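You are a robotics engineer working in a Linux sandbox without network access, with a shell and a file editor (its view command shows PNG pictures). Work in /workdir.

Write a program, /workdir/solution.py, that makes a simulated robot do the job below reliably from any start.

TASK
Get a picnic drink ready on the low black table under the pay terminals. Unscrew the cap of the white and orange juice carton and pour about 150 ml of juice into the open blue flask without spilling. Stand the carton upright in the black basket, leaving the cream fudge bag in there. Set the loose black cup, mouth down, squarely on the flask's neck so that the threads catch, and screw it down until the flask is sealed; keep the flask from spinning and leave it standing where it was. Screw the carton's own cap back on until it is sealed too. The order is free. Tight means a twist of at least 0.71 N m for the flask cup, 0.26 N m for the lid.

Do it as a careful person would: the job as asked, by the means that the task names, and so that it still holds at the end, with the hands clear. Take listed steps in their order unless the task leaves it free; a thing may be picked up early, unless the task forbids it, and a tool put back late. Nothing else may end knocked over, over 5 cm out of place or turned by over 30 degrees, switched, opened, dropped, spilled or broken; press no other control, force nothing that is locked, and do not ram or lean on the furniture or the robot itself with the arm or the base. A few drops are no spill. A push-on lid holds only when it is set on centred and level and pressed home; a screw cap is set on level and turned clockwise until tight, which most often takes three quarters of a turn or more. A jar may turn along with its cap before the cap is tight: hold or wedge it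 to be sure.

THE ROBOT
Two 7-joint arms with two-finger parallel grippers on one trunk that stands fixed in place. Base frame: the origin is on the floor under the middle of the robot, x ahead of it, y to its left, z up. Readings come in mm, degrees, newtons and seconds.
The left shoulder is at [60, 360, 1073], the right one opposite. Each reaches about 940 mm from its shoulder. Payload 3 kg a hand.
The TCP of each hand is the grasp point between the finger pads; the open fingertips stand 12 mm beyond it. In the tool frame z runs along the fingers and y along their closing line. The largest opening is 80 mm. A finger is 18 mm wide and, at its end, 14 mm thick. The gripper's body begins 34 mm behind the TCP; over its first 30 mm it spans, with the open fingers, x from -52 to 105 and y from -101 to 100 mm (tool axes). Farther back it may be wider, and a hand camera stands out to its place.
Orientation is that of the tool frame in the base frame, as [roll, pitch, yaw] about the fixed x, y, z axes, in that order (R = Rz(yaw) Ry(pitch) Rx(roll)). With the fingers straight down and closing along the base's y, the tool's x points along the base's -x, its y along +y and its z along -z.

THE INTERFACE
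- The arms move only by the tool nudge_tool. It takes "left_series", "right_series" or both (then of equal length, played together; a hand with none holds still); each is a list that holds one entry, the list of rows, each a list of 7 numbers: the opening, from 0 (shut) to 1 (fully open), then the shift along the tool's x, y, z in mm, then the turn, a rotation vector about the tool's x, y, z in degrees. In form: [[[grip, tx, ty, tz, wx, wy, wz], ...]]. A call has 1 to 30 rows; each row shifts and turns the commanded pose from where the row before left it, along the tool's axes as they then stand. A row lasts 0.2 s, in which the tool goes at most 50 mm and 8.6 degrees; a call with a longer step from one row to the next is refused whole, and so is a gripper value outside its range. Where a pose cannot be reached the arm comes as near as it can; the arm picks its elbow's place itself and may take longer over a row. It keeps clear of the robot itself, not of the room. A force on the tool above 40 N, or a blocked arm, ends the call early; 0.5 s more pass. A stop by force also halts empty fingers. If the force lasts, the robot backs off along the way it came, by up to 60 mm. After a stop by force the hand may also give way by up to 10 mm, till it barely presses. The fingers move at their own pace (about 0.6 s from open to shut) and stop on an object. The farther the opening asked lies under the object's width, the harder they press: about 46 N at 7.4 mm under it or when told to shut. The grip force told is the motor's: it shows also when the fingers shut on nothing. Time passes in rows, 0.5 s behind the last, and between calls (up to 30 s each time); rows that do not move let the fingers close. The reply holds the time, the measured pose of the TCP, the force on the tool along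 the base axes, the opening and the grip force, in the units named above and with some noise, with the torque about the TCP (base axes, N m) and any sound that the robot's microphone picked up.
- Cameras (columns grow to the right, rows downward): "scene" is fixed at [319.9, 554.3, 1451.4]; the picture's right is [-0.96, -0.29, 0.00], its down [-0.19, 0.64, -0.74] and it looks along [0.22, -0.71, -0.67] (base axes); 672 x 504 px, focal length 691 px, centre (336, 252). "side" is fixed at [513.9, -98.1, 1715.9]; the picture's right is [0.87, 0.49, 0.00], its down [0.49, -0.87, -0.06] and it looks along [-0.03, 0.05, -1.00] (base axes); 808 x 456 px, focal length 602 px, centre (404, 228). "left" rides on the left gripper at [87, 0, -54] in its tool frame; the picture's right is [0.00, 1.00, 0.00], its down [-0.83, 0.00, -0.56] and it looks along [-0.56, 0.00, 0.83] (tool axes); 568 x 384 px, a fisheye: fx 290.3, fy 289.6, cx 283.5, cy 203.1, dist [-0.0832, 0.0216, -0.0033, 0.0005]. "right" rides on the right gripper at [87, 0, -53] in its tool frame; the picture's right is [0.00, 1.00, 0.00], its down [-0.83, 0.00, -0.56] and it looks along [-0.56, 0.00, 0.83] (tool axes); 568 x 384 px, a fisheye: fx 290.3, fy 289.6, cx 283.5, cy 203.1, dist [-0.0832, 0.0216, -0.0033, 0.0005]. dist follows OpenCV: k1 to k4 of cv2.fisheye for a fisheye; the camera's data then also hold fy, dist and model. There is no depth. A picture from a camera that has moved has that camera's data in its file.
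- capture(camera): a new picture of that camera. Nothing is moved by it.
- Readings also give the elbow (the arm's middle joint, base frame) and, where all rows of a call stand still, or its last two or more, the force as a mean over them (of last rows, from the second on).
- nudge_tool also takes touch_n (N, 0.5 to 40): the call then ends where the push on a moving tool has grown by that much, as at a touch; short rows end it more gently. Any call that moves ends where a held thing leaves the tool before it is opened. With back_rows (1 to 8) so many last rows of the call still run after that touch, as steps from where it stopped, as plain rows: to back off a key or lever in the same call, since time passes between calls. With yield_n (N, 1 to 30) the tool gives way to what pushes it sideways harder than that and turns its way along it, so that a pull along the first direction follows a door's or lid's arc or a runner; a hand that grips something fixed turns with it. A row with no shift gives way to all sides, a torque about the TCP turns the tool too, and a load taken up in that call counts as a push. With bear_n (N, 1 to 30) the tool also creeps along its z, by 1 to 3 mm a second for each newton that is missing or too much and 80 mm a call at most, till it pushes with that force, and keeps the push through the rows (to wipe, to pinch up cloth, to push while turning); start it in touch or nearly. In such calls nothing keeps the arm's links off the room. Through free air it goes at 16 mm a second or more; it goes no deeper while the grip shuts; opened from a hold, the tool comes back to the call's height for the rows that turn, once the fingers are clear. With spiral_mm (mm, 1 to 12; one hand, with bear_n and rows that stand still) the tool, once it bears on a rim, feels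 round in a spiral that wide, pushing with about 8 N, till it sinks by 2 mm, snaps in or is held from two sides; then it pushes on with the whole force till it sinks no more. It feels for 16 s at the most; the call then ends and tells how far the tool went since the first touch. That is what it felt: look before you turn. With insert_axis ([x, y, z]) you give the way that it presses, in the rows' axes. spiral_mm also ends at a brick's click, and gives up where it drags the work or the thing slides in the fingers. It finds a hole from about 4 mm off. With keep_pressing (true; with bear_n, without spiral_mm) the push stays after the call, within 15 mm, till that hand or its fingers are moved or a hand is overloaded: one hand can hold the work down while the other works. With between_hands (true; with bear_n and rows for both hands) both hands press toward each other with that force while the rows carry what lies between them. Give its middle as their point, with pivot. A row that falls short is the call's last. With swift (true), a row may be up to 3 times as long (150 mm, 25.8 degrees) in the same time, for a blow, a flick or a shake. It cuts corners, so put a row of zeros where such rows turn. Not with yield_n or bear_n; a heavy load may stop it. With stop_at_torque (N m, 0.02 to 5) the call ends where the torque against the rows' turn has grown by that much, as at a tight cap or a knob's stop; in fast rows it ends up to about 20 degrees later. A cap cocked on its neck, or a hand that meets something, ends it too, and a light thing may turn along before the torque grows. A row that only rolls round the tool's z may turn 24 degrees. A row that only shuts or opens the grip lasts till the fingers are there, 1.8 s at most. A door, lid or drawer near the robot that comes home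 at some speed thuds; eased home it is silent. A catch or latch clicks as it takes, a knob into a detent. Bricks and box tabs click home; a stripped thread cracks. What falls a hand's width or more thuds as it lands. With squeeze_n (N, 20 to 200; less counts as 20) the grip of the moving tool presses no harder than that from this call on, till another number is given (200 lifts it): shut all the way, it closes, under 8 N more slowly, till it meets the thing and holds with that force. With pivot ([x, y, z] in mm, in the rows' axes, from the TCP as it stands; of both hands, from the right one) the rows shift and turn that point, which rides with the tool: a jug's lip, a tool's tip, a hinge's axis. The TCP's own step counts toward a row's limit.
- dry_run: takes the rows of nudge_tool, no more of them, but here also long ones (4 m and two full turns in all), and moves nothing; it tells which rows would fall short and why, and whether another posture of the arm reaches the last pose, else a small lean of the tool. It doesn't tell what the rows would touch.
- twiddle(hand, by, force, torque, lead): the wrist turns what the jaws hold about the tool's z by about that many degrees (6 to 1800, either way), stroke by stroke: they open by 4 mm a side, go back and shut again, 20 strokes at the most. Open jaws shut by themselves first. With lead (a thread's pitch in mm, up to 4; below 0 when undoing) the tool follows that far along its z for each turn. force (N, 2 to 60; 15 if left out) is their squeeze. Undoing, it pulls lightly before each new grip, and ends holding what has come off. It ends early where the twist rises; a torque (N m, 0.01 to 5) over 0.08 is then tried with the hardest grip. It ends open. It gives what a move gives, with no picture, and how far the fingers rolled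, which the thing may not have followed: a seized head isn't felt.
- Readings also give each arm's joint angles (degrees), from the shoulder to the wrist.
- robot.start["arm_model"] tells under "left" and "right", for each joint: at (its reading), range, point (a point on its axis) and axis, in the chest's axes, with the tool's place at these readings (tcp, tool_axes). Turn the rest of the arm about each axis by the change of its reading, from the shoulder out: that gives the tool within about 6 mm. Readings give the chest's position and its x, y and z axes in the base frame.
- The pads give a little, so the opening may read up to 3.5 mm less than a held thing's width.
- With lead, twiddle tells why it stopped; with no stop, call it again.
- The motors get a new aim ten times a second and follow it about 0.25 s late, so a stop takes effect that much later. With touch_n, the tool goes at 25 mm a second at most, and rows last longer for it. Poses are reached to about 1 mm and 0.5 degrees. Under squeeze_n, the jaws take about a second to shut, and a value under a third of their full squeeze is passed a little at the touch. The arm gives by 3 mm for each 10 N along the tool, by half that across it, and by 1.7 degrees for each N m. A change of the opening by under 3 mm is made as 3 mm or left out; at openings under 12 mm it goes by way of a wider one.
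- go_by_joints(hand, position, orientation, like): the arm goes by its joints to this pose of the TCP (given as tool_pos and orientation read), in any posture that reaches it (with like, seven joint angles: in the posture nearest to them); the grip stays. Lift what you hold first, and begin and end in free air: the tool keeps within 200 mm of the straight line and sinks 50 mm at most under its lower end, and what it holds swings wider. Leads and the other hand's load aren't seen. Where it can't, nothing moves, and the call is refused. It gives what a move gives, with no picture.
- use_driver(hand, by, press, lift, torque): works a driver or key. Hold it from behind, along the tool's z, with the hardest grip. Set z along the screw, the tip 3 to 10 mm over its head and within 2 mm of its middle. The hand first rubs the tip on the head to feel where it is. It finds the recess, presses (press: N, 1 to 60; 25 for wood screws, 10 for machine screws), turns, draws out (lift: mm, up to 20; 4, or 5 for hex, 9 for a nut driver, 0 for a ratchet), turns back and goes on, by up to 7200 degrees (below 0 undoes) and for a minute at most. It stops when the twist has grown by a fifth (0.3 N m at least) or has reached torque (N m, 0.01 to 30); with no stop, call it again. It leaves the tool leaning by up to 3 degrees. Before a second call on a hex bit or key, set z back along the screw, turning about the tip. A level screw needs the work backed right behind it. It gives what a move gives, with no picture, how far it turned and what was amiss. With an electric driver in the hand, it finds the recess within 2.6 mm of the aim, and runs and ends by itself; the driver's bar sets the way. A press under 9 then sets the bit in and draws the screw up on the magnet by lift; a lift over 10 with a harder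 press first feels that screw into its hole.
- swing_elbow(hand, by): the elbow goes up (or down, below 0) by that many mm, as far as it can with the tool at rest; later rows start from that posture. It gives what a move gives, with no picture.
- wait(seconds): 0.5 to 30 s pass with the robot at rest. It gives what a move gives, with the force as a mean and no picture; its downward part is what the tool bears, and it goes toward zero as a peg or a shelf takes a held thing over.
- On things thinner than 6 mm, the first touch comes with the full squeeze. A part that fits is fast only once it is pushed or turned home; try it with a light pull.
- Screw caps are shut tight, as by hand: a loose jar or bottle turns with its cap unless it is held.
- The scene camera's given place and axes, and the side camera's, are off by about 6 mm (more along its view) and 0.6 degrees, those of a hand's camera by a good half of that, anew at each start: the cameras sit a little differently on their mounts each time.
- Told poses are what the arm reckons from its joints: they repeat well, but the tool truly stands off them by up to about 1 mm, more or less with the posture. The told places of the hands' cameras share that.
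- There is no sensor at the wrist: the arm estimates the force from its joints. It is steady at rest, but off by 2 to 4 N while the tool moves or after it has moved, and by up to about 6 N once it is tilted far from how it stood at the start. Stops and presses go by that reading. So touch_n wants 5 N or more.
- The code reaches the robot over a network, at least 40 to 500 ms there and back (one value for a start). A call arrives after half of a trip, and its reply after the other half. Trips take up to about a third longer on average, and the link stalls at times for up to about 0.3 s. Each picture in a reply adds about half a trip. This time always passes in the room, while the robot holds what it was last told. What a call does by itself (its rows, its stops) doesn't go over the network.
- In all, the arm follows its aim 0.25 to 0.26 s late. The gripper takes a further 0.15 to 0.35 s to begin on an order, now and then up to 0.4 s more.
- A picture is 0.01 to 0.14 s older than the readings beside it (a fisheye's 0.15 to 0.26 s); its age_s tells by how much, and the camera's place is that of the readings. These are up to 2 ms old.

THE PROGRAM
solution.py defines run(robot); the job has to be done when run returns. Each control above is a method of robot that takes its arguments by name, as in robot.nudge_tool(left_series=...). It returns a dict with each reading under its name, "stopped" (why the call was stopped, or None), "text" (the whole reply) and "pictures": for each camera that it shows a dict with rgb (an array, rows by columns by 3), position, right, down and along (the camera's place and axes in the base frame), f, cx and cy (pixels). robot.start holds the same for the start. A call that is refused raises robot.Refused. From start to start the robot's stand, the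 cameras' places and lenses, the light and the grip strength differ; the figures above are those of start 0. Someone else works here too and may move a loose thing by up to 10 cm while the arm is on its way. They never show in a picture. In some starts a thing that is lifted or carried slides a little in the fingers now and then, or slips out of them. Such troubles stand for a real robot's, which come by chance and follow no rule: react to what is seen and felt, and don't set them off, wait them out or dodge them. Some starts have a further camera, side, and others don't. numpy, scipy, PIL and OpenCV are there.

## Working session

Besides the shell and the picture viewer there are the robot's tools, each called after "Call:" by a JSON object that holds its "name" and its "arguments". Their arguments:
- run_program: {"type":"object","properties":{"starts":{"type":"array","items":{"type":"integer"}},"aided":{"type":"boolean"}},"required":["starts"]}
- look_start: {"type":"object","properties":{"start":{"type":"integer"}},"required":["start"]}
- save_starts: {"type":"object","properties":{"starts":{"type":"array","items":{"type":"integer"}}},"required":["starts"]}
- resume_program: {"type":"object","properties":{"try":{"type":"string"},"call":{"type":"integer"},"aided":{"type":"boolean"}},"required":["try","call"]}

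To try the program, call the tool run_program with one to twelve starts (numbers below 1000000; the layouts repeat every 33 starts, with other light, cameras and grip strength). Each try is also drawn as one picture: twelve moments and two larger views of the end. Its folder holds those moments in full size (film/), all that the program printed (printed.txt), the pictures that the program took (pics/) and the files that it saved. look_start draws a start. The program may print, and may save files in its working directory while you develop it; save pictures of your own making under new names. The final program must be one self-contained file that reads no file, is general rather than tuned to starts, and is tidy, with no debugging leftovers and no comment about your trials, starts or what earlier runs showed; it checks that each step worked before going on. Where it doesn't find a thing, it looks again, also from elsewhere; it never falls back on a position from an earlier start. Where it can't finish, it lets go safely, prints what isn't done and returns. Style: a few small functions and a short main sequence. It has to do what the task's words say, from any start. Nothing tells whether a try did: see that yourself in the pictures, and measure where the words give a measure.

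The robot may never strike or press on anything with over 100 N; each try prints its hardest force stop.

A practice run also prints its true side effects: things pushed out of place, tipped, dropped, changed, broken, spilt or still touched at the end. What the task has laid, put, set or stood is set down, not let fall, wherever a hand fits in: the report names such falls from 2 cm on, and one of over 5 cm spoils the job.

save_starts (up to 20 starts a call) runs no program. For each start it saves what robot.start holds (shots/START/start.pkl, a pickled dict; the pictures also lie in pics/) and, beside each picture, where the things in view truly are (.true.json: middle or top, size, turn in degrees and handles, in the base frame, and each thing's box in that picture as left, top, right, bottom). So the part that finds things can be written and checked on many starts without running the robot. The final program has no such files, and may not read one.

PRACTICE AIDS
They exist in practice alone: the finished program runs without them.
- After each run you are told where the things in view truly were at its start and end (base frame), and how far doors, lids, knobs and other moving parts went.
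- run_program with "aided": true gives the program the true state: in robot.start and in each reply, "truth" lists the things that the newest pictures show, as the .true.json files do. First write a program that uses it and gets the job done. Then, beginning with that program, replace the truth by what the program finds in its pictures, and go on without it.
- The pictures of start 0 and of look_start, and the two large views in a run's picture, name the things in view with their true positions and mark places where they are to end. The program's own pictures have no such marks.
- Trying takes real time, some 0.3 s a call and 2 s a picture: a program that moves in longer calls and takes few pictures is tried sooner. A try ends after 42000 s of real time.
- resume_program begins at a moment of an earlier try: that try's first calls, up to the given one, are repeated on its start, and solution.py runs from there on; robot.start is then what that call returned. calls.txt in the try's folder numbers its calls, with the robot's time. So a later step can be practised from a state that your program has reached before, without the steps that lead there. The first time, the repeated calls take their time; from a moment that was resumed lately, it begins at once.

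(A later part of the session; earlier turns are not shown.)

```bash
cd /workdir; ls; ls dev; cat dev/f_vis.py
```

```text
dev
pics
runs
shots
solution.py
start0
bundle.pkl
bundle.py
c1.py
data.py
draw.py
draw2.py
ds.py
e1.py
e2.py
e3.py
e4.py
e5.py
e6.py
e7.py
e8.py
e9.py
ev.py
f_vis.py
geo.py
j1.py
k1.py
kin.py
lib.py
m1.png
m2.png
m3.png
m4.png
mk.sh
mont.py
pm.py
pourfit.py
poursim.py
s1.py
s2.py
s3.py
s4.py
s5.py
s6.py
s7.py
s8.py
s9.py
shapes.py
sim.py
summ.py
t1.py
t2.py
t3.py
t4.py
t5.py
t6.py
v1.py
v2.py
vis.py
"""Pour juice from a carton into a flask, close both, and stand the carton in a basket.

Things are found by fitting their outlines to the pictures of the two hand cameras.
Lengths are in mm, angles in degrees, and a pose is a 4 x 4 matrix in the base frame.
A thing's own frame lies in the middle of its foot, with z up.
"""
import itertools

import cv2
import numpy as np
from numpy.linalg import inv, norm
from scipy.spatial.transform import Rotation

X, Y, Z = np.eye(3)

CARTON_HEIGHT = 233     # to the top of its spout
LID_SEAT = 225          # of the shut lid over the carton's foot
FLASK_HEIGHT = 253
CUP_SEAT = 202          # of the loose cup on the neck, over the flask's foot


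# ---------------------------------------------------------------- poses

def frame(place=(0, 0, 0), turn=(0, 0, 0)):
    """A pose from a place and a rotation vector."""
    T = np.eye(4)
    T[:3, :3] = Rotation.from_rotvec(np.array(turn, float), degrees=True).as_matrix()
    T[:3, 3] = place
    return T


def unframe(T):
    return np.r_[T[:3, 3], Rotation.from_matrix(T[:3, :3]).as_rotvec(degrees=True)]


def carry(T, points):
    return points @ T[:3, :3].T + T[:3, 3]


def heading(direction):
    return np.degrees(np.arctan2(direction[1], direction[0]))


def grid(*axes):
    return np.array(list(itertools.product(*axes)), float)


def box(half, step):
    """A grid of shifts, so far to either side along each axis."""
    return grid(*(step * np.arange(-round(h / step), round(h / step) + 1) for h in half))


# ---------------------------------------------------------------- shapes
# A shape takes the eye's place in the thing's frame and lists the edges seen from there as
# (points, colour channel, sign, faintest step). Edges run clockwise round what they bound;
# the sign is 1 where the inside is higher in that channel, -1 where lower, 0 for either.

def edge(corners, count):
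    """So many points along a polyline, each with a second one just ahead of it."""
    corners = np.asarray(corners, float)
    ends = np.r_[0, np.cumsum(norm(np.diff(corners, axis=0), axis=1))]
    at = (np.arange(count)[:, None] + [0.5, 0.6]) * ends[-1] / count
    return np.stack([np.interp(at, ends, c) for c in corners.T], axis=-1)


def arc(radius, z, start=0, end=-360):
    angle = np.radians(np.linspace(start, end, 49))
    return np.c_[radius * np.cos(angle), radius * np.sin(angle), np.full(49, z)]


def outline(cloud, eye, count):
    """The outline of a convex body."""
    rays = cloud - eye
    axis = rays.mean(0) / norm(rays.mean(0))
    right = np.cross(axis, [0.3, 0.5, 0.8])
    flat = rays @ np.c_[right, np.cross(axis, right)] / np.maximum(rays @ axis, 1)[:, None]
    hull = cv2.convexHull(flat.astype(np.float32), returnPoints=False)[:, 0]
    return edge(cloud[np.r_[hull, hull[0]]], count)


def sleeve(radius, low, high, eye):
    """The borders of the near half of an upright tube: left, top, right and foot."""
    half = np.degrees(np.arccos(radius / max(norm(eye[:2]), radius + 1)))
    top = arc(radius, high, heading(eye) - half, heading(eye) + half)
    foot = top[::-1] + (low - high) * Z
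    return [foot[-1], top[0]], top, [top[-1], foot[0]], foot


def placed(shape, T):
    return lambda eye: [(carry(T, points), *rest) for points, *rest in shape(carry(inv(T), eye))]


LID_BODY = np.r_[arc(13.3, 0), arc(13.3, 7.8), arc(11.9, 10.8)]
CUP_BODY = np.r_[arc(37.3, 0), arc(33.8, 60.4), arc(29.7, 65.3)]
CARTON_BODY = grid((-35, 35), np.linspace(-35, 35, 8), np.linspace(0, 222, 24))


def lid_shape(eye):
    return [(outline(LID_BODY, eye, 60), 'yellow', 1, 8)]


def cup_shape(eye):
    return [(outline(CUP_BODY, eye, 120), 'light', 0, 3)]


def carton_shape(eye):
    """The orange top with the flap that faces the eye, and the white body's two sides."""
    top = np.r_[grid((-32.3, 32.3), (-32.4, 32.4), [221.2]), grid((-35.5, 35.5), (-29.7, 29.7), [220.1])]
    if abs(eye[0]) > 40:
        top = np.r_[top, [[35 * np.sign(eye[0]), 0, 188.8]]]
    posts = grid((-31.6, 31.6), (-33.3, 33.3), [0])
    leftward = np.cross(posts - eye, eye)[:, 2] / norm((posts - eye)[:, :2], axis=1)
    return [(outline(top, eye, 120), 'orange', 1, 9),
            (edge(posts[leftward.argmax()] + np.outer([150, 200], Z), 16), 'light', 1, 8),
            (edge(posts[leftward.argmin()] + np.outer([200, 150], Z), 16), 'light', 1, 8)]


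def spout_shape(eye):
    """The open carton from above."""
    facing = heading(eye)
    return carton_shape(eye) + [(edge(arc(15.9, 223, facing + 109, facing - 109), 40), 'orange', -1, 8),
                                (edge(arc(10.9, 233.3, facing + 237, facing + 123), 16), 'orange', -1, 8),
                                (edge(arc(9, 233.3), 36), 'light', -1, 4)]


def body_shape(eye):
    """The flask below its neck."""
    left, _, right, foot = sleeve(37.7, 13, 182, eye)
    return [(edge(border, count), 'blue', 1, 5) for border, count in ((left, 36), (right, 36), (foot, 24))]


def flask_shape(eye):
    neck = sleeve(27.1, 205, 255.6, eye)[:3]
    return body_shape(eye) + [(edge(border, 24), 'blue', 1, 5) for border in neck]


def basket_shape(eye):
    """The outer and the inner edge of the rim."""
    def rim(radius):
        corners = [arc(radius, 83, -90 * k, -90 * k - 90) + [98.6 * a, 36.1 * b, 0]
                   for k, (a, b) in enumerate(((1, -1), (-1, -1), (-1, 1), (1, 1)))]
        return edge(np.concatenate(corners + corners[:1])[:-48], 120)
    return [(rim(32.2), 'light', 0, 2), (rim(22.6), 'light', -1, 2)]


def finger_shape(opening):
    """The edges of a hand's own fingers, in the tool's frame."""
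    lines = (([(8.3, 9.2, 9), (8.3, 9.2, -5)], -1, 14), ([(8.3, 14.8, 9), (8.3, 14.8, -5)], 1, 14),
             ([(8.3, 9.5, 10.3), (8.3, 13.5, 10.3)], 1, 4), ([(8.3, 1, 10.3), (8.3, 8, 10.3)], 0, 7),
             ([(8.3, 16.7, -6.3), (8.3, 26.6, -21)], 1, 16), ([(7.3, 8.6, -5), (-8.7, 8.4, -5)], -1, 14))
    edges = [(edge(((np.array(ends) + opening / 2 * Y) * [1, side, 1])[::side], count), 'light', sign, 4)
             for side in (1, -1) for ends, sign, count in lines]
    return lambda eye: edges


# ---------------------------------------------------------------- pictures

class View:
    """A hand camera's picture, with the camera's pose and a few colour channels."""

    def __init__(self, picture, mend=np.eye(4)):
        told = np.eye(4)
        told[:3] = np.c_[picture['right'], picture['down'], picture['along'], picture['position']]
        self.pose = told @ mend
        self.dist = picture['dist']
        self.focal = np.array([picture['f'], picture['fy']])
        self.centre = np.array([picture['cx'], picture['cy']])
        r, g, b = cv2.split(cv2.GaussianBlur(picture['rgb'].astype(np.float32), (0, 0), 0.7))
        rows, cols = np.indices(r.shape)
        clear = np.hypot(cols - self.centre[0], rows - self.centre[1]) < r.shape[1] / 2 - 6
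        self.channel = dict(light=60 * np.log(r + g + b + 30), blue=b - (r + g) / 2, orange=r - g, yellow=g - b,
                            clear=np.pad(clear[4:-4, 4:-4], 4).astype(np.float32))

    def project(self, points):
        p, k = carry(inv(self.pose), points), self.dist
        off = np.hypot(p[..., 0], p[..., 1]) + 1e-9
        angle = np.arctan2(off, p[..., 2])
        a = np.minimum(angle, 1.4) ** 2
        scale = angle * (1 + a * (k[0] + a * (k[1] + a * (k[2] + a * k[3])))) / off
        return p[..., :2] * scale[..., None] * self.focal + self.centre

    def trace(self, edges):
        """Where edge points fall in the picture, and their outward normals there."""
        px = self.project(edges)
        way = px[..., 1, :] - px[..., 0, :]
        return px[..., 0, :], way[..., ::-1] * [1, -1] / (norm(way, axis=-1, keepdims=True) + 1e-12)

    def sample(self, channel, px, blur=0):
        image = cv2.GaussianBlur(self.channel[channel], (0, 0), blur) if blur else self.channel[channel]
        flat = px.reshape(len(px), -1, 2).astype(np.float32)
        return cv2.remap(image, flat, None, cv2.INTER_LINEAR, borderMode=cv2.BORDER_REPLICATE).reshape(px.shape[:-1])

    def hide(self, cloud):
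        """Leave out the part of the picture that a convex body covers."""
        cv2.fillConvexPoly(self.channel['clear'], cv2.convexHull(self.project(cloud).astype(np.int32)), 0)

    def edges(self, shape, T):
        return placed(shape, T)(self.pose[:3, 3])


def search(views, shape, T, shifts, blur):
    """The best of these shifts of a shape's pose: its score and the pose."""
    shifts = shifts @ T[:3, :3].T
    total, count, whole = 0, 0, 0
    for view in views:
        for points, channel, sign, faint in view.edges(shape, T):
            px, normal = view.trace(points[::3] + shifts[:, None, None])
            along = normal[..., ::-1] * [1, -1]
            around = px[:, :, None] + blur * np.stack([-normal, normal, -along, along], axis=2)
            inner, outer, behind, ahead = view.sample(channel, around, blur / 2).transpose(2, 0, 1)
            step = (sign * (inner - outer) if sign else abs(inner - outer)) - abs(ahead - behind)
            clear = view.sample('clear', px)
            total += (np.tanh(step / (3 * faint)) * clear).sum(1)
            count += clear.sum(1)
            whole += px.shape[1]
    score = total / (count + 0.2 * whole)
    return score.max(), frame(shifts[score.argmax()]) @ T


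def match(view, points, channel, sign, faint, reach):
    """The picture's edge next to each point: where it is, its normal and how distinct it is."""
    px, normal = view.trace(points)
    out = np.arange(-reach - 1, reach + 1.1, 0.5)
    values = view.sample(channel, px[:, None] + normal[:, None] * out[:, None])
    steps = values[:, :-2] - values[:, 2:]
    steps = np.maximum(sign * steps, 0) if sign else abs(steps)
    before, here, after = steps[:, :-2], steps[:, 1:-1], steps[:, 2:]
    merit = (here >= before) * (here >= after) * np.sqrt(here) / (1 + (out[2:-2] / reach) ** 2)
    best = np.arange(len(px)), merit.argmax(1)
    a, b, c = before[best], here[best], after[best]
    offset = out[2:-2][best[1]] + 0.25 * np.clip((a - c) / np.minimum(a - 2 * b + c, -1e-6), -1, 1)
    clear = view.sample('clear', px) > 0.5
    return px + normal * offset[:, None], normal, clear * (merit[best] > 0) * b ** 2 / (b ** 2 + faint ** 2), clear


def fit(views, shape, guess, spread):
    """Fit a pose that lies about spread (shift, turn) from the guess: its support and the pose.

    The support is the share of the edges in sight that the pictures bear out."""
    def pose(x):
        return guess @ frame(*np.split(x * spread, 2))

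    x = np.zeros(6)
    for reach in (6, 4, 3, 2, 2):
        pieces = [(view, piece) for view in views for piece in view.edges(shape, pose(x))]
        target, normal, weight, clear = map(np.concatenate, zip(*(match(v, *piece, reach) for v, piece in pieces)))

        def misses(dx):
            change = pose(x + dx) @ inv(pose(x))
            px = np.concatenate([view.project(carry(change, piece[0][:, 0])) for view, piece in pieces])
            return ((px - target) * normal).sum(1)

        dx = np.zeros(6)
        miss = misses(dx)
        slope = np.stack([(misses(1e-3 * d) - miss) / 1e-3 for d in np.eye(6)], axis=1)
        for width in np.geomspace(reach, reach / 3, 6):
            w = weight / (1 + ((miss + slope @ dx) / width) ** 2) ** 2 / 3
            dx = -np.linalg.solve(slope.T * w @ slope + np.eye(6), slope.T * w @ miss + x)
        x = x + dx
    found = (weight > 0.4) & (abs(miss + slope @ dx) < 1.2)
    return found.sum() / max(clear.sum(), 0.25 * len(clear) / len(views)), pose(x)


def locate(views, shape, guesses, extent, step, spread):
    """Search so far around each guess, from coarse to fine: the best support and its pose."""
    def pixels(T, length):
        return max(length * v.focal[0] / norm(v.edges(shape, T)[0][0][:, 0].mean(0) - v.pose[:3, 3]) for v in views)

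    def scan(T, half, step):
        return search(views, shape, T, box(half, step), np.clip(0.6 * pixels(T, step), 1.5, 12))

    def refine(T, step):
        while pixels(T, step) > 3.5:
            T, step = scan(T, np.minimum(extent, step), step / 3)[1], step / 3
        return fit(views, shape, T, spread)

    ranked = sorted((scan(T, extent, step) for T in guesses), key=lambda found: -found[0])
    return max((refine(T, step) for _, T in ranked[:4]), key=lambda found: found[0])


def calibrate(picture, tool, opening):
    """How a hand's camera sits off its told pose, from where it sees its own fingers."""
    view = View(picture)
    fingers = placed(finger_shape(opening), inv(view.pose) @ tool)
    support, pose = locate([view], fingers, [view.pose], (10, 10, 10), 2, (4, 4, 4, 0.35, 0.35, 0.35))
    return support, inv(pose) @ view.pose
```

```bash
cd /workdir; cat dev/lib.py; cat dev/e9.py; cat dev/mk.sh
```

```text
import json, warnings
warnings.simplefilter('ignore')
import numpy as np
import cv2
from scipy.spatial.transform import Rotation as Rot
np.set_printoptions(precision=2, suppress=True, linewidth=160)
UP = np.array([0., 0., 1.])

def rot(axis, deg):
    return Rot.from_rotvec(np.radians(deg) * np.asarray(axis, float)).as_matrix()

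def pose(az, dip, roll=0):
    a, d = np.radians([az, dip])
    z = np.array([np.cos(a) * np.cos(d), np.sin(a) * np.cos(d), -np.sin(d)])
    x = np.array([np.cos(a) * np.sin(d), np.sin(a) * np.sin(d), np.cos(d)])
    return np.c_[x, np.cross(z, x), z] @ rot(UP, roll)

class Bot:
    def __init__(s, robot):
        s.robot = robot; s.r = robot.start if 'left_tool_pos' in robot.start else robot.wait(seconds=0.5)
        s.grip = {h: (0.0 if s.r[h + '_grip_force'] > 5 else min(1, s.r[h + '_grip_width'] / 80)) for h in ('left', 'right')}
        s.truth = {}
        s.note(s.r)
    def note(s, r):
        if 'left_tool_pos' in r: s.r = r
        s.last_truth = r.get('truth', [])
        for t in r.get('truth', []) or []:
            if 'centre' in t or 'basket' not in t['name']: s.truth[t['name']] = t
        return r
    def p(s, h): return np.array(s.r[h + '_tool_pos'], float)
    def R(s, h): return Rot.from_euler('xyz', s.r[h + '_orientation'], degrees=True).as_matrix()
    def f(s, h): return np.array(s.r[h + '_contact_force'], float)
    def m(s, h): return np.array(s.r[h + '_moment'], float)
    def q(s, h): return np.array(s.r[h + '_joint angles'], float)
    def w(s, h): return s.r[h + '_grip_width']
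    def show(s, h, tag=''):
        print(f"{s.r['time_s']:.1f} {tag} {h} p{s.p(h)} o{s.r[h+'_orientation']} q{s.q(h).round(0)} f{s.f(h)} m{s.m(h)} w{s.w(h)} gf{s.r[h+'_grip_force']} stop={s.r['stopped']}")
    def rows(s, h, path):
        p, R = s.p(h), s.R(h); out = []
        for p2, R2 in path:
            out.append([s.grip[h], *(R.T @ (p2 - p)), *np.degrees(Rot.from_matrix(R.T @ R2).as_rotvec())])
            p, R = p2, R2
        return [[float(v) for v in r] for r in out]
    def play(s, h, rows, **kw):
        for i in range(0, len(rows), 30):
            r = s.note(s.robot.nudge_tool(**{h + '_series': [rows[i:i + 30]]}, **kw))
            extra = [l for l in r['text'].split('\n') if not l.startswith(('left_', 'right_', 'chest', 'time_s')) and 'joints allow' not in l]
            if extra: print('   >>', ' / '.join(extra))
            if r['stopped']: break
        return r
    def line(s, h, p2=None, R2=None, mm=35, deg=7):
        p, R = s.p(h), s.R(h)
        p2 = p if p2 is None else np.asarray(p2, float); R2 = R if R2 is None else R2
        w = Rot.from_matrix(R2 @ R.T).as_rotvec()
        n = max(1, int(np.ceil(max(np.linalg.norm(p2 - p) / mm, np.degrees(np.linalg.norm(w)) / deg))))
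        return [(p + (p2 - p) * k / n, Rot.from_rotvec(w * k / n).as_matrix() @ R) for k in range(1, n + 1)]
    def move(s, h, p2=None, R2=None, mm=35, deg=7, **kw):
        return s.play(h, s.rows(h, s.line(h, p2, R2, mm, deg)), **kw)
    def jaw(s, h, mm, **kw):
        s.grip[h] = float(np.clip(mm / 80, 0, 1))
        return s.play(h, [[s.grip[h], 0, 0, 0, 0, 0, 0]], **kw)
    def joints(s, h, p, R, like):
        return s.note(s.robot.go_by_joints(hand=h, position=[float(v) for v in p], orientation=[float(v) for v in Rot.from_matrix(R).as_euler('xyz', degrees=True)], like=[float(v) for v in like]))
    def mf(s, h): return np.array(s.r[h + '_mean force'], float)
    def wait(s, t): return s.note(s.robot.wait(seconds=t))
    def pic(s, cam):
        r = s.note(s.robot.capture(camera=cam)); return r['pictures'][cam]
    def extra(s, r):
        e = [l for l in r['text'].split('\n') if not l.startswith(('left_', 'right_', 'chest', 'time_s')) and 'joints allow' not in l]
        if e: print('   >>', ' / '.join(e))
    def tr(s, *names):
        for n in names: print('   T', {k: v for k, v in s.truth.get(n, {}).items() if k not in ('box', 'size')})

import time
class Timed:
    def __init__(s, robot):
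        s._r = robot; s.start = robot.start; s.Refused = robot.Refused; s.t0 = time.time(); s.log = []; s.t = robot.start.get('time_s', 0); print('WALL start', time.strftime('%H:%M:%S'))
    def __getattr__(s, name):
        def call(**kw):
            if time.time() - s.t0 > 6600: raise TimeoutError('wall')
            t = time.time(); r = getattr(s._r, name)(**kw); t2 = r.get('time_s', s.t)
            s.log.append(f"{name[:2]}{t2:.0f}:{time.time() - t:.0f}"); s.t = t2
            return r
        return call
    def report(s): print('WALL end', time.strftime('%H:%M:%S'), ' '.join(s.log))
SHOTS = []
def xy(b, n): return np.r_[b.truth[n]['centre'][:2], 0.]
def see(b, cam, tag=''):
    old = {k: v.get('centre') for k, v in b.truth.items()}
    p = b.pic(cam); SHOTS.append(dict(tag=tag, cam=cam, position=[float(v) for v in p['position']], truth=b.last_truth, r={k: np.asarray(v).tolist() for k, v in b.r.items() if k.startswith(('left_', 'right_', 'time'))}))
    json.dump(SHOTS, open('shots.json', 'w'))
    for k, v in b.truth.items():
        if 'centre' in v and 'terminal' not in k and 'carrier' not in k and old.get(k) and np.abs(np.subtract(old[k], v['centre'])).max() > 1.5:
            print('   T', tag, k, old.get(k), '->', v['centre'], v.get('yaw'), v.get('tilt'))
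def both(b, pl, pr):
    n = max(len(pl), len(pr)); pl = pl + pl[-1:] * (n - len(pl)); pr = pr + pr[-1:] * (n - len(pr))
    r = b.note(b.robot.nudge_tool(left_series=[b.rows('left', pl)], right_series=[b.rows('right', pr)])); b.extra(r)

L, Rr = 'left', 'right'
def yaw(b): return (b.truth['juice carton']['yaw'] + 45) % 90 - 45
def uncap(b):
    both(b, b.line(L, [420, 280, 1000]), b.line(Rr, [400, -220, 1000])); see(b, L, 'survey'); see(b, Rr, 'survey'); see(b, 'scene', 'survey')
    b.joints(Rr, [470, -80, 900], pose(0, 0), [72, 20, -19, 150, -124, 78, -6]); see(b, Rr, 'level')
    for d, z in ((85, 850), (58, 765)):
        for k in range(3):
            C = xy(b, 'juice carton'); R = pose(yaw(b), 0); b.move(Rr, C + z * UP - d * R[:, 2], R); see(b, Rr, f'carton{z}'); b.show(Rr, 'look')
            if np.linalg.norm(xy(b, 'juice carton') - C) < 3: break
    b.play(Rr, b.rows(Rr, b.line(Rr, C + 725 * UP - 35 * R[:, 2], mm=20) + [(C + (725 - 25 * k / 4) * UP - (35 - 27 * k / 4) * R[:, 2], R) for k in range(1, 5)]))
    see(b, Rr, 'around'); b.jaw(Rr, 0, squeeze_n=28); b.show(Rr, 'held'); see(b, Rr, 'held'); C = xy(b, 'lid')
    b.grip[L] = 38 / 80; Rc = pose(120, 90)
    b.move(L, C + [0, 0, 870], Rc); see(b, L, 'lid870'); q7 = b.q(L)[6]; C = xy(b, 'lid')
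    b.move(L, C + [0, 0, 830], mm=20); see(b, L, 'lid830')
    b.move(L, C + [0, 0, 792], mm=20); b.show(L)
    b.jaw(L, 0); b.show(L, 'cap'); b.show(Rr); see(b, L, 'lid792')
    for i in range(3):
        r = b.note(b.robot.twiddle(hand=L, by=-450, force=30, lead=-3)); b.extra(r); b.show(L, 'twiddle')
        if r['stopped'] and 'come off' in r['stopped']: break
    b.grip[L] = 0; b.move(L, b.p(L) + [0, 0, 8], mm=6); see(b, L, 'off')
    b.move(L, b.p(L) + [0, 0, 85]); b.show(L)
    d = np.degrees(Rot.from_matrix(b.R(L).T @ Rc).as_rotvec()[2]); want = b.q(L)[6] - q7
    d += 360 * round((want - d) / 360); n = int(abs(d) / 22) + 1; print('unroll', d, want)
    b.play(L, [[0, 0, 0, 0, 0, 0, d / n]] * n); see(b, L, 'spout0')
    b.move(L, [590, max(C[1], xy(b, 'black plastic basket')[1] + 75) + 240, 930], rot([1, 0, 0], -25) @ pose(165, 90)); see(b, L, 'park'); b.show(L, 'park')
    if b.w(L) < 15: raise RuntimeError('lid lost')

def weigh(b, n=14):
    v = []
    for k in range(n):
        b.play(Rr, [[0, 2 - 4 * (k % 2), 0, 0, 0, 0, 0]]); v.append(b.f(Rr)[2])
    print('WEIGH', np.round(np.mean(v), 3), np.round(np.std(v), 2), v)

def pour(b):
    F = xy(b, 'vacuum flask'); Rl = pose(-10, 0); fw = Rl[:, 1]
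    b.wait(.5); b.show(Rr, 'before lift'); p = b.p(Rr)
    b.move(Rr, p + [0, 0, 15], mm=5); b.show(Rr, 'lift'); see(b, Rr, 'lift')
    def at(t, a=13):
        Rt = Rl @ rot(UP, t); s, c = np.sin(np.radians(max(t, 60))), np.cos(np.radians(max(t, 60)))
        h = 6 + 14 * c + 34.5 * s + max(0, -a - 14 * s + 34.5 * c + 27.5) * c / s + max(0, 55 - t)
        return F + (809 + h) * UP - (a + max(0, 65 - t) * 2.1) * fw - 89 * Rt[:, 0] - 8 * Rt[:, 2], Rt
    b.move(Rr, p + [0, 0, 125]); see(b, Rr, 'up'); b.show(Rr, 'up')
    if b.w(Rr) < 50: raise RuntimeError('carton lost')
    b.move(Rr, at(0)[0] - 50 * Rl[:, 2], Rl); see(b, Rr, 'flask0'); see(b, L, 'flask0'); F = xy(b, 'vacuum flask'); weigh(b); see(b, Rr, 'flask0')
    b.play(Rr, b.rows(Rr, b.line(Rr, *at(0)) + [at(t) for t in range(5, 56, 5)])); see(b, Rr, 'tilt55'); see(b, L, 'tilt55'); b.show(Rr); b.tr('juice carton')
    b.play(Rr, b.rows(Rr, [at(t) for t in (58, 61, 64, 67)]))
    def meter():
        b.wait(.5); print('M', round(tilt, 1), b.r['time_s'], *b.mf(Rr), *b.m(Rr)); return b.r['time_s'], b.mf(Rr)[2] / 0.0102
    tilt, poured, rate, since, done = 67, 0, 0, 0, False
    while tilt < 120 and not done:
        tilt += float(np.clip((150 - poured) / 40, 0.7, 3)); b.move(Rr, *at(tilt), deg=4); print('N', round(tilt, 1), b.r['time_s'], *b.f(Rr))
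        t = b.r['time_s'] - 0.25; poured += rate * (t - since); log = [meter()]; base = None
        while True:
            log.append(meter()); t1, v1 = log[-1]; old = [e for e in log if e[0] < t1 - 0.9]
            if not old: continue
            t0, v0 = old[-1]; rate = max(0, (v1 - v0) / (t1 - t0)); since = t1 - 0.25; cycle = t1 - log[-2][0]
            if base is None:
                if rate < 1.5 and poured < 10: poured = rate = 0; break
                base = poured + 1.1 * rate * (log[0][0] - 0.25 - t) - log[0][1]
            poured = base + v1; left = 150 - poured; delay = left / max(rate, .1) - (cycle + 0.25); print('  poured', round(poured), 'rate', round(rate, 1))
            if delay < cycle or left < 5: done = True; break
            if rate < 10 and left > rate * (3 * cycle + 1.5) * 1.2: break
    k = int(np.clip(round(delay / 0.2), 0, 8)); print('BACK', k, b.r['time_s'])
    b.play(Rr, b.rows(Rr, [at(tilt)] * k + [at(tilt - 4 * i) for i in range(1, 9)])); see(b, Rr, 'poured'); see(b, L, 'poured'); b.tr('juice carton')
    b.play(Rr, b.rows(Rr, [at(u) for u in np.linspace(tilt - 32, 0, 13)[1:]])); b.move(Rr, at(0)[0] - 50 * Rl[:, 2], Rl); b.show(Rr); weigh(b); see(b, Rr, 'flask1')

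def basket(b):
    see(b, L, 'basket'); B = xy(b, 'black plastic basket'); a = b.truth['black plastic basket']['yaw']; y = np.radians(a); B = B - 15 * np.array([np.cos(y), np.sin(y), 0])
    R = pose(-7, 0); b.move(Rr, B + [0, 0, 810] - 8 * R[:, 2], R); see(b, L, 'hover'); see(b, Rr, 'hover'); b.show(Rr); b.tr('juice carton')
    b.move(Rr, b.p(Rr) + [0, 0, -92], mm=20); b.show(Rr)
    b.move(Rr, b.p(Rr) + [0, 0, -24], mm=1.5, touch_n=5); b.show(Rr, 'down'); see(b, Rr, 'down'); see(b, L, 'down')
    S = xy(b, 'juice carton'); z = b.truth['juice carton']['foot_top_z'][0] - 556
    b.move(L, S + [0, 0, 880], pose(120, 90)); see(b, L, 'spout880'); b.tr('lid', 'juice carton'); b.show(L)
    b.move(L, S + [0, 0, 840], mm=20); see(b, L, 'spout840')
    b.move(L, S + [0, 0, 805 + z], mm=20); see(b, L, 'spout805'); b.show(L)
    b.play(L, [[0] * 7] * 5, bear_n=6); b.show(L, 'bear'); b.show(Rr); see(b, Rr, 'bear'); q7 = b.q(L)[6]
    for i in range(2):
        r = b.note(b.robot.twiddle(hand=L, by=540, force=20, torque=0.42, lead=3)); b.extra(r); b.show(L, 'twiddle'); b.show(Rr)
        if r['stopped']: break
    b.grip[L] = b.w(L) / 80; b.move(L, b.p(L) + [0, 0, 90]); see(b, Rr, 'capped'); see(b, L, 'capped'); b.tr('lid', 'juice carton')
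    b.jaw(Rr, 80); b.move(Rr, b.p(Rr) - 60 * b.R(Rr)[:, 2] + [0, 0, 15], mm=20); see(b, Rr, 'left carton')
    b.grip[L] = 1; b.move(L, [540, S[1] + 200, 930])

def place_cup(b):
    R = pose(-30, 22); z = R[:, 2]; zh = pose(-30, 0)[:, 2]; back = 7 * zh
    for h, d in ((700, 90), (610, 60)):
        for k in range(3):
            U = xy(b, 'flask cup'); b.move(Rr, U + [0, 0, h] - d * z, R); see(b, Rr, f'cup{h}'); b.show(Rr, 'look')
            if np.linalg.norm(xy(b, 'flask cup') - U) < 3: break
    b.move(Rr, U + [0, 0, 603] - back, mm=12); b.show(Rr); b.jaw(Rr, 0, squeeze_n=30); b.show(Rr, 'cup'); see(b, Rr, 'cup held'); b.tr('flask cup')
    F = xy(b, 'vacuum flask')
    b.move(Rr, b.p(Rr) + [0, 0, 40], mm=20); b.move(Rr, F + [0, 0, 790] - 120 * zh); see(b, Rr, 'cup790'); b.show(Rr); F = xy(b, 'vacuum flask'); b.tr('flask cup')
    if b.w(Rr) < 50: raise RuntimeError('cup lost')
    b.move(Rr, F + [0, 0, 875] - 110 * zh); see(b, Rr, 'cup875')
    b.move(Rr, F + [0, 0, 864] - back, mm=20); see(b, Rr, 'cup864'); b.tr('flask cup', 'vacuum flask'); b.show(Rr)
    b.move(Rr, b.p(Rr) + [0, 0, -66], mm=2.2, touch_n=6); b.show(Rr, 'cup on'); see(b, Rr, 'cup on'); b.tr('flask cup')
    b.jaw(Rr, 80); b.move(Rr, b.p(Rr) - 70 * z, mm=20); see(b, Rr, 'cup left'); b.tr('flask cup')

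def screw_cup(b):
    F = xy(b, 'vacuum flask'); R = pose(-5, 0)
    b.move(Rr, F + [0, 0, 740] - 100 * R[:, 2], R); see(b, Rr, 'body740'); b.move(Rr, F + [0, 0, 655] - 75 * R[:, 2]); see(b, Rr, 'body655')
    b.move(Rr, F + [0, 0, 655] - 7 * R[:, 2], mm=10); b.show(Rr); b.jaw(Rr, 0, squeeze_n=200); b.show(Rr, 'body'); see(b, Rr, 'body held')
    b.joints(L, F + [0, 170, 890], pose(-90, 20), [0, 26, -5, 135, 85, 94, 18]); b.show(L); see(b, L, 'far')
    zc = b.truth['flask cup']['centre'][2] + 33 - 15
    def at(az, z): return F + [0, 0, z] - 7 * pose(az, 0)[:, 2], pose(az, 20)
    p, R = at(-75, zc); b.move(L, p - 60 * R[:, 2], R); see(b, L, 'near'); b.move(L, p, mm=12); b.show(L); b.jaw(L, 0)
    for k in range(14):
        m0 = b.m(Rr)[2]; zc = b.p(L)[2]
        r = b.play(L, b.rows(L, [at(az, zc - min(1, i / 3) * 1.2) for i, az in enumerate(np.linspace(-75, -118, 13)[1:])]), stop_at_torque=0.5)
        b.show(L, f'stroke {k}'); print('     R', b.f(Rr), b.m(Rr) - [0, 0, m0], b.w(Rr))
        az = np.degrees(np.arctan2(b.R(L)[1, 2], b.R(L)[0, 2]))
        if r['stopped']:
            while az > -117 and b.m(Rr)[2] - m0 > -1.1:
                az -= 2; b.move(L, *at(az, zc - 1.2), deg=1); print('     az', round(az), 'L', b.f(L), b.m(L), 'R', b.m(Rr) - [0, 0, m0])
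            if b.m(Rr)[2] - m0 <= -1.1: break
        if k % 3 == 2: see(b, L, 'stroke'); b.tr('flask cup', 'vacuum flask')
        zc = b.truth['flask cup']['centre'][2] + 18
        b.grip[L] = 1; rows = [[1, 0, 0, 0, 0, 0, 0]] + b.rows(L, [at(a, zc) for a in np.linspace(az, -75, 7)[1:]]) + [[0, 0, 0, 0, 0, 0, 0]]
        b.play(L, rows); b.grip[L] = 0
    b.jaw(L, 80); b.move(L, b.p(L) - 80 * b.R(L)[:, 2]); see(b, L, 'done'); b.tr('flask cup', 'vacuum flask')
    b.jaw(Rr, 80); b.show(Rr); see(b, Rr, 'open'); b.tr('vacuum flask'); b.move(Rr, b.p(Rr) - 75 * b.R(Rr)[:, 2], mm=15); b.move(Rr, b.p(Rr) + [-30, 0, 100]); see(b, Rr, 'end'); b.tr('vacuum flask')

def run(robot):
    robot = Timed(robot); b = Bot(robot)
    try:
        uncap(b); pour(b); basket(b); place_cup(b); screw_cup(b)
    except Exception as e:
        import traceback; traceback.print_exc(); print('FAILED', repr(e))
        if not isinstance(e, TimeoutError): see(b, L, 'fail'); see(b, Rr, 'fail'); see(b, 'scene', 'fail')
    finally:
        robot.report()
#!/bin/bash
cd /workdir; cat dev/lib.py "$1" > solution.py
```

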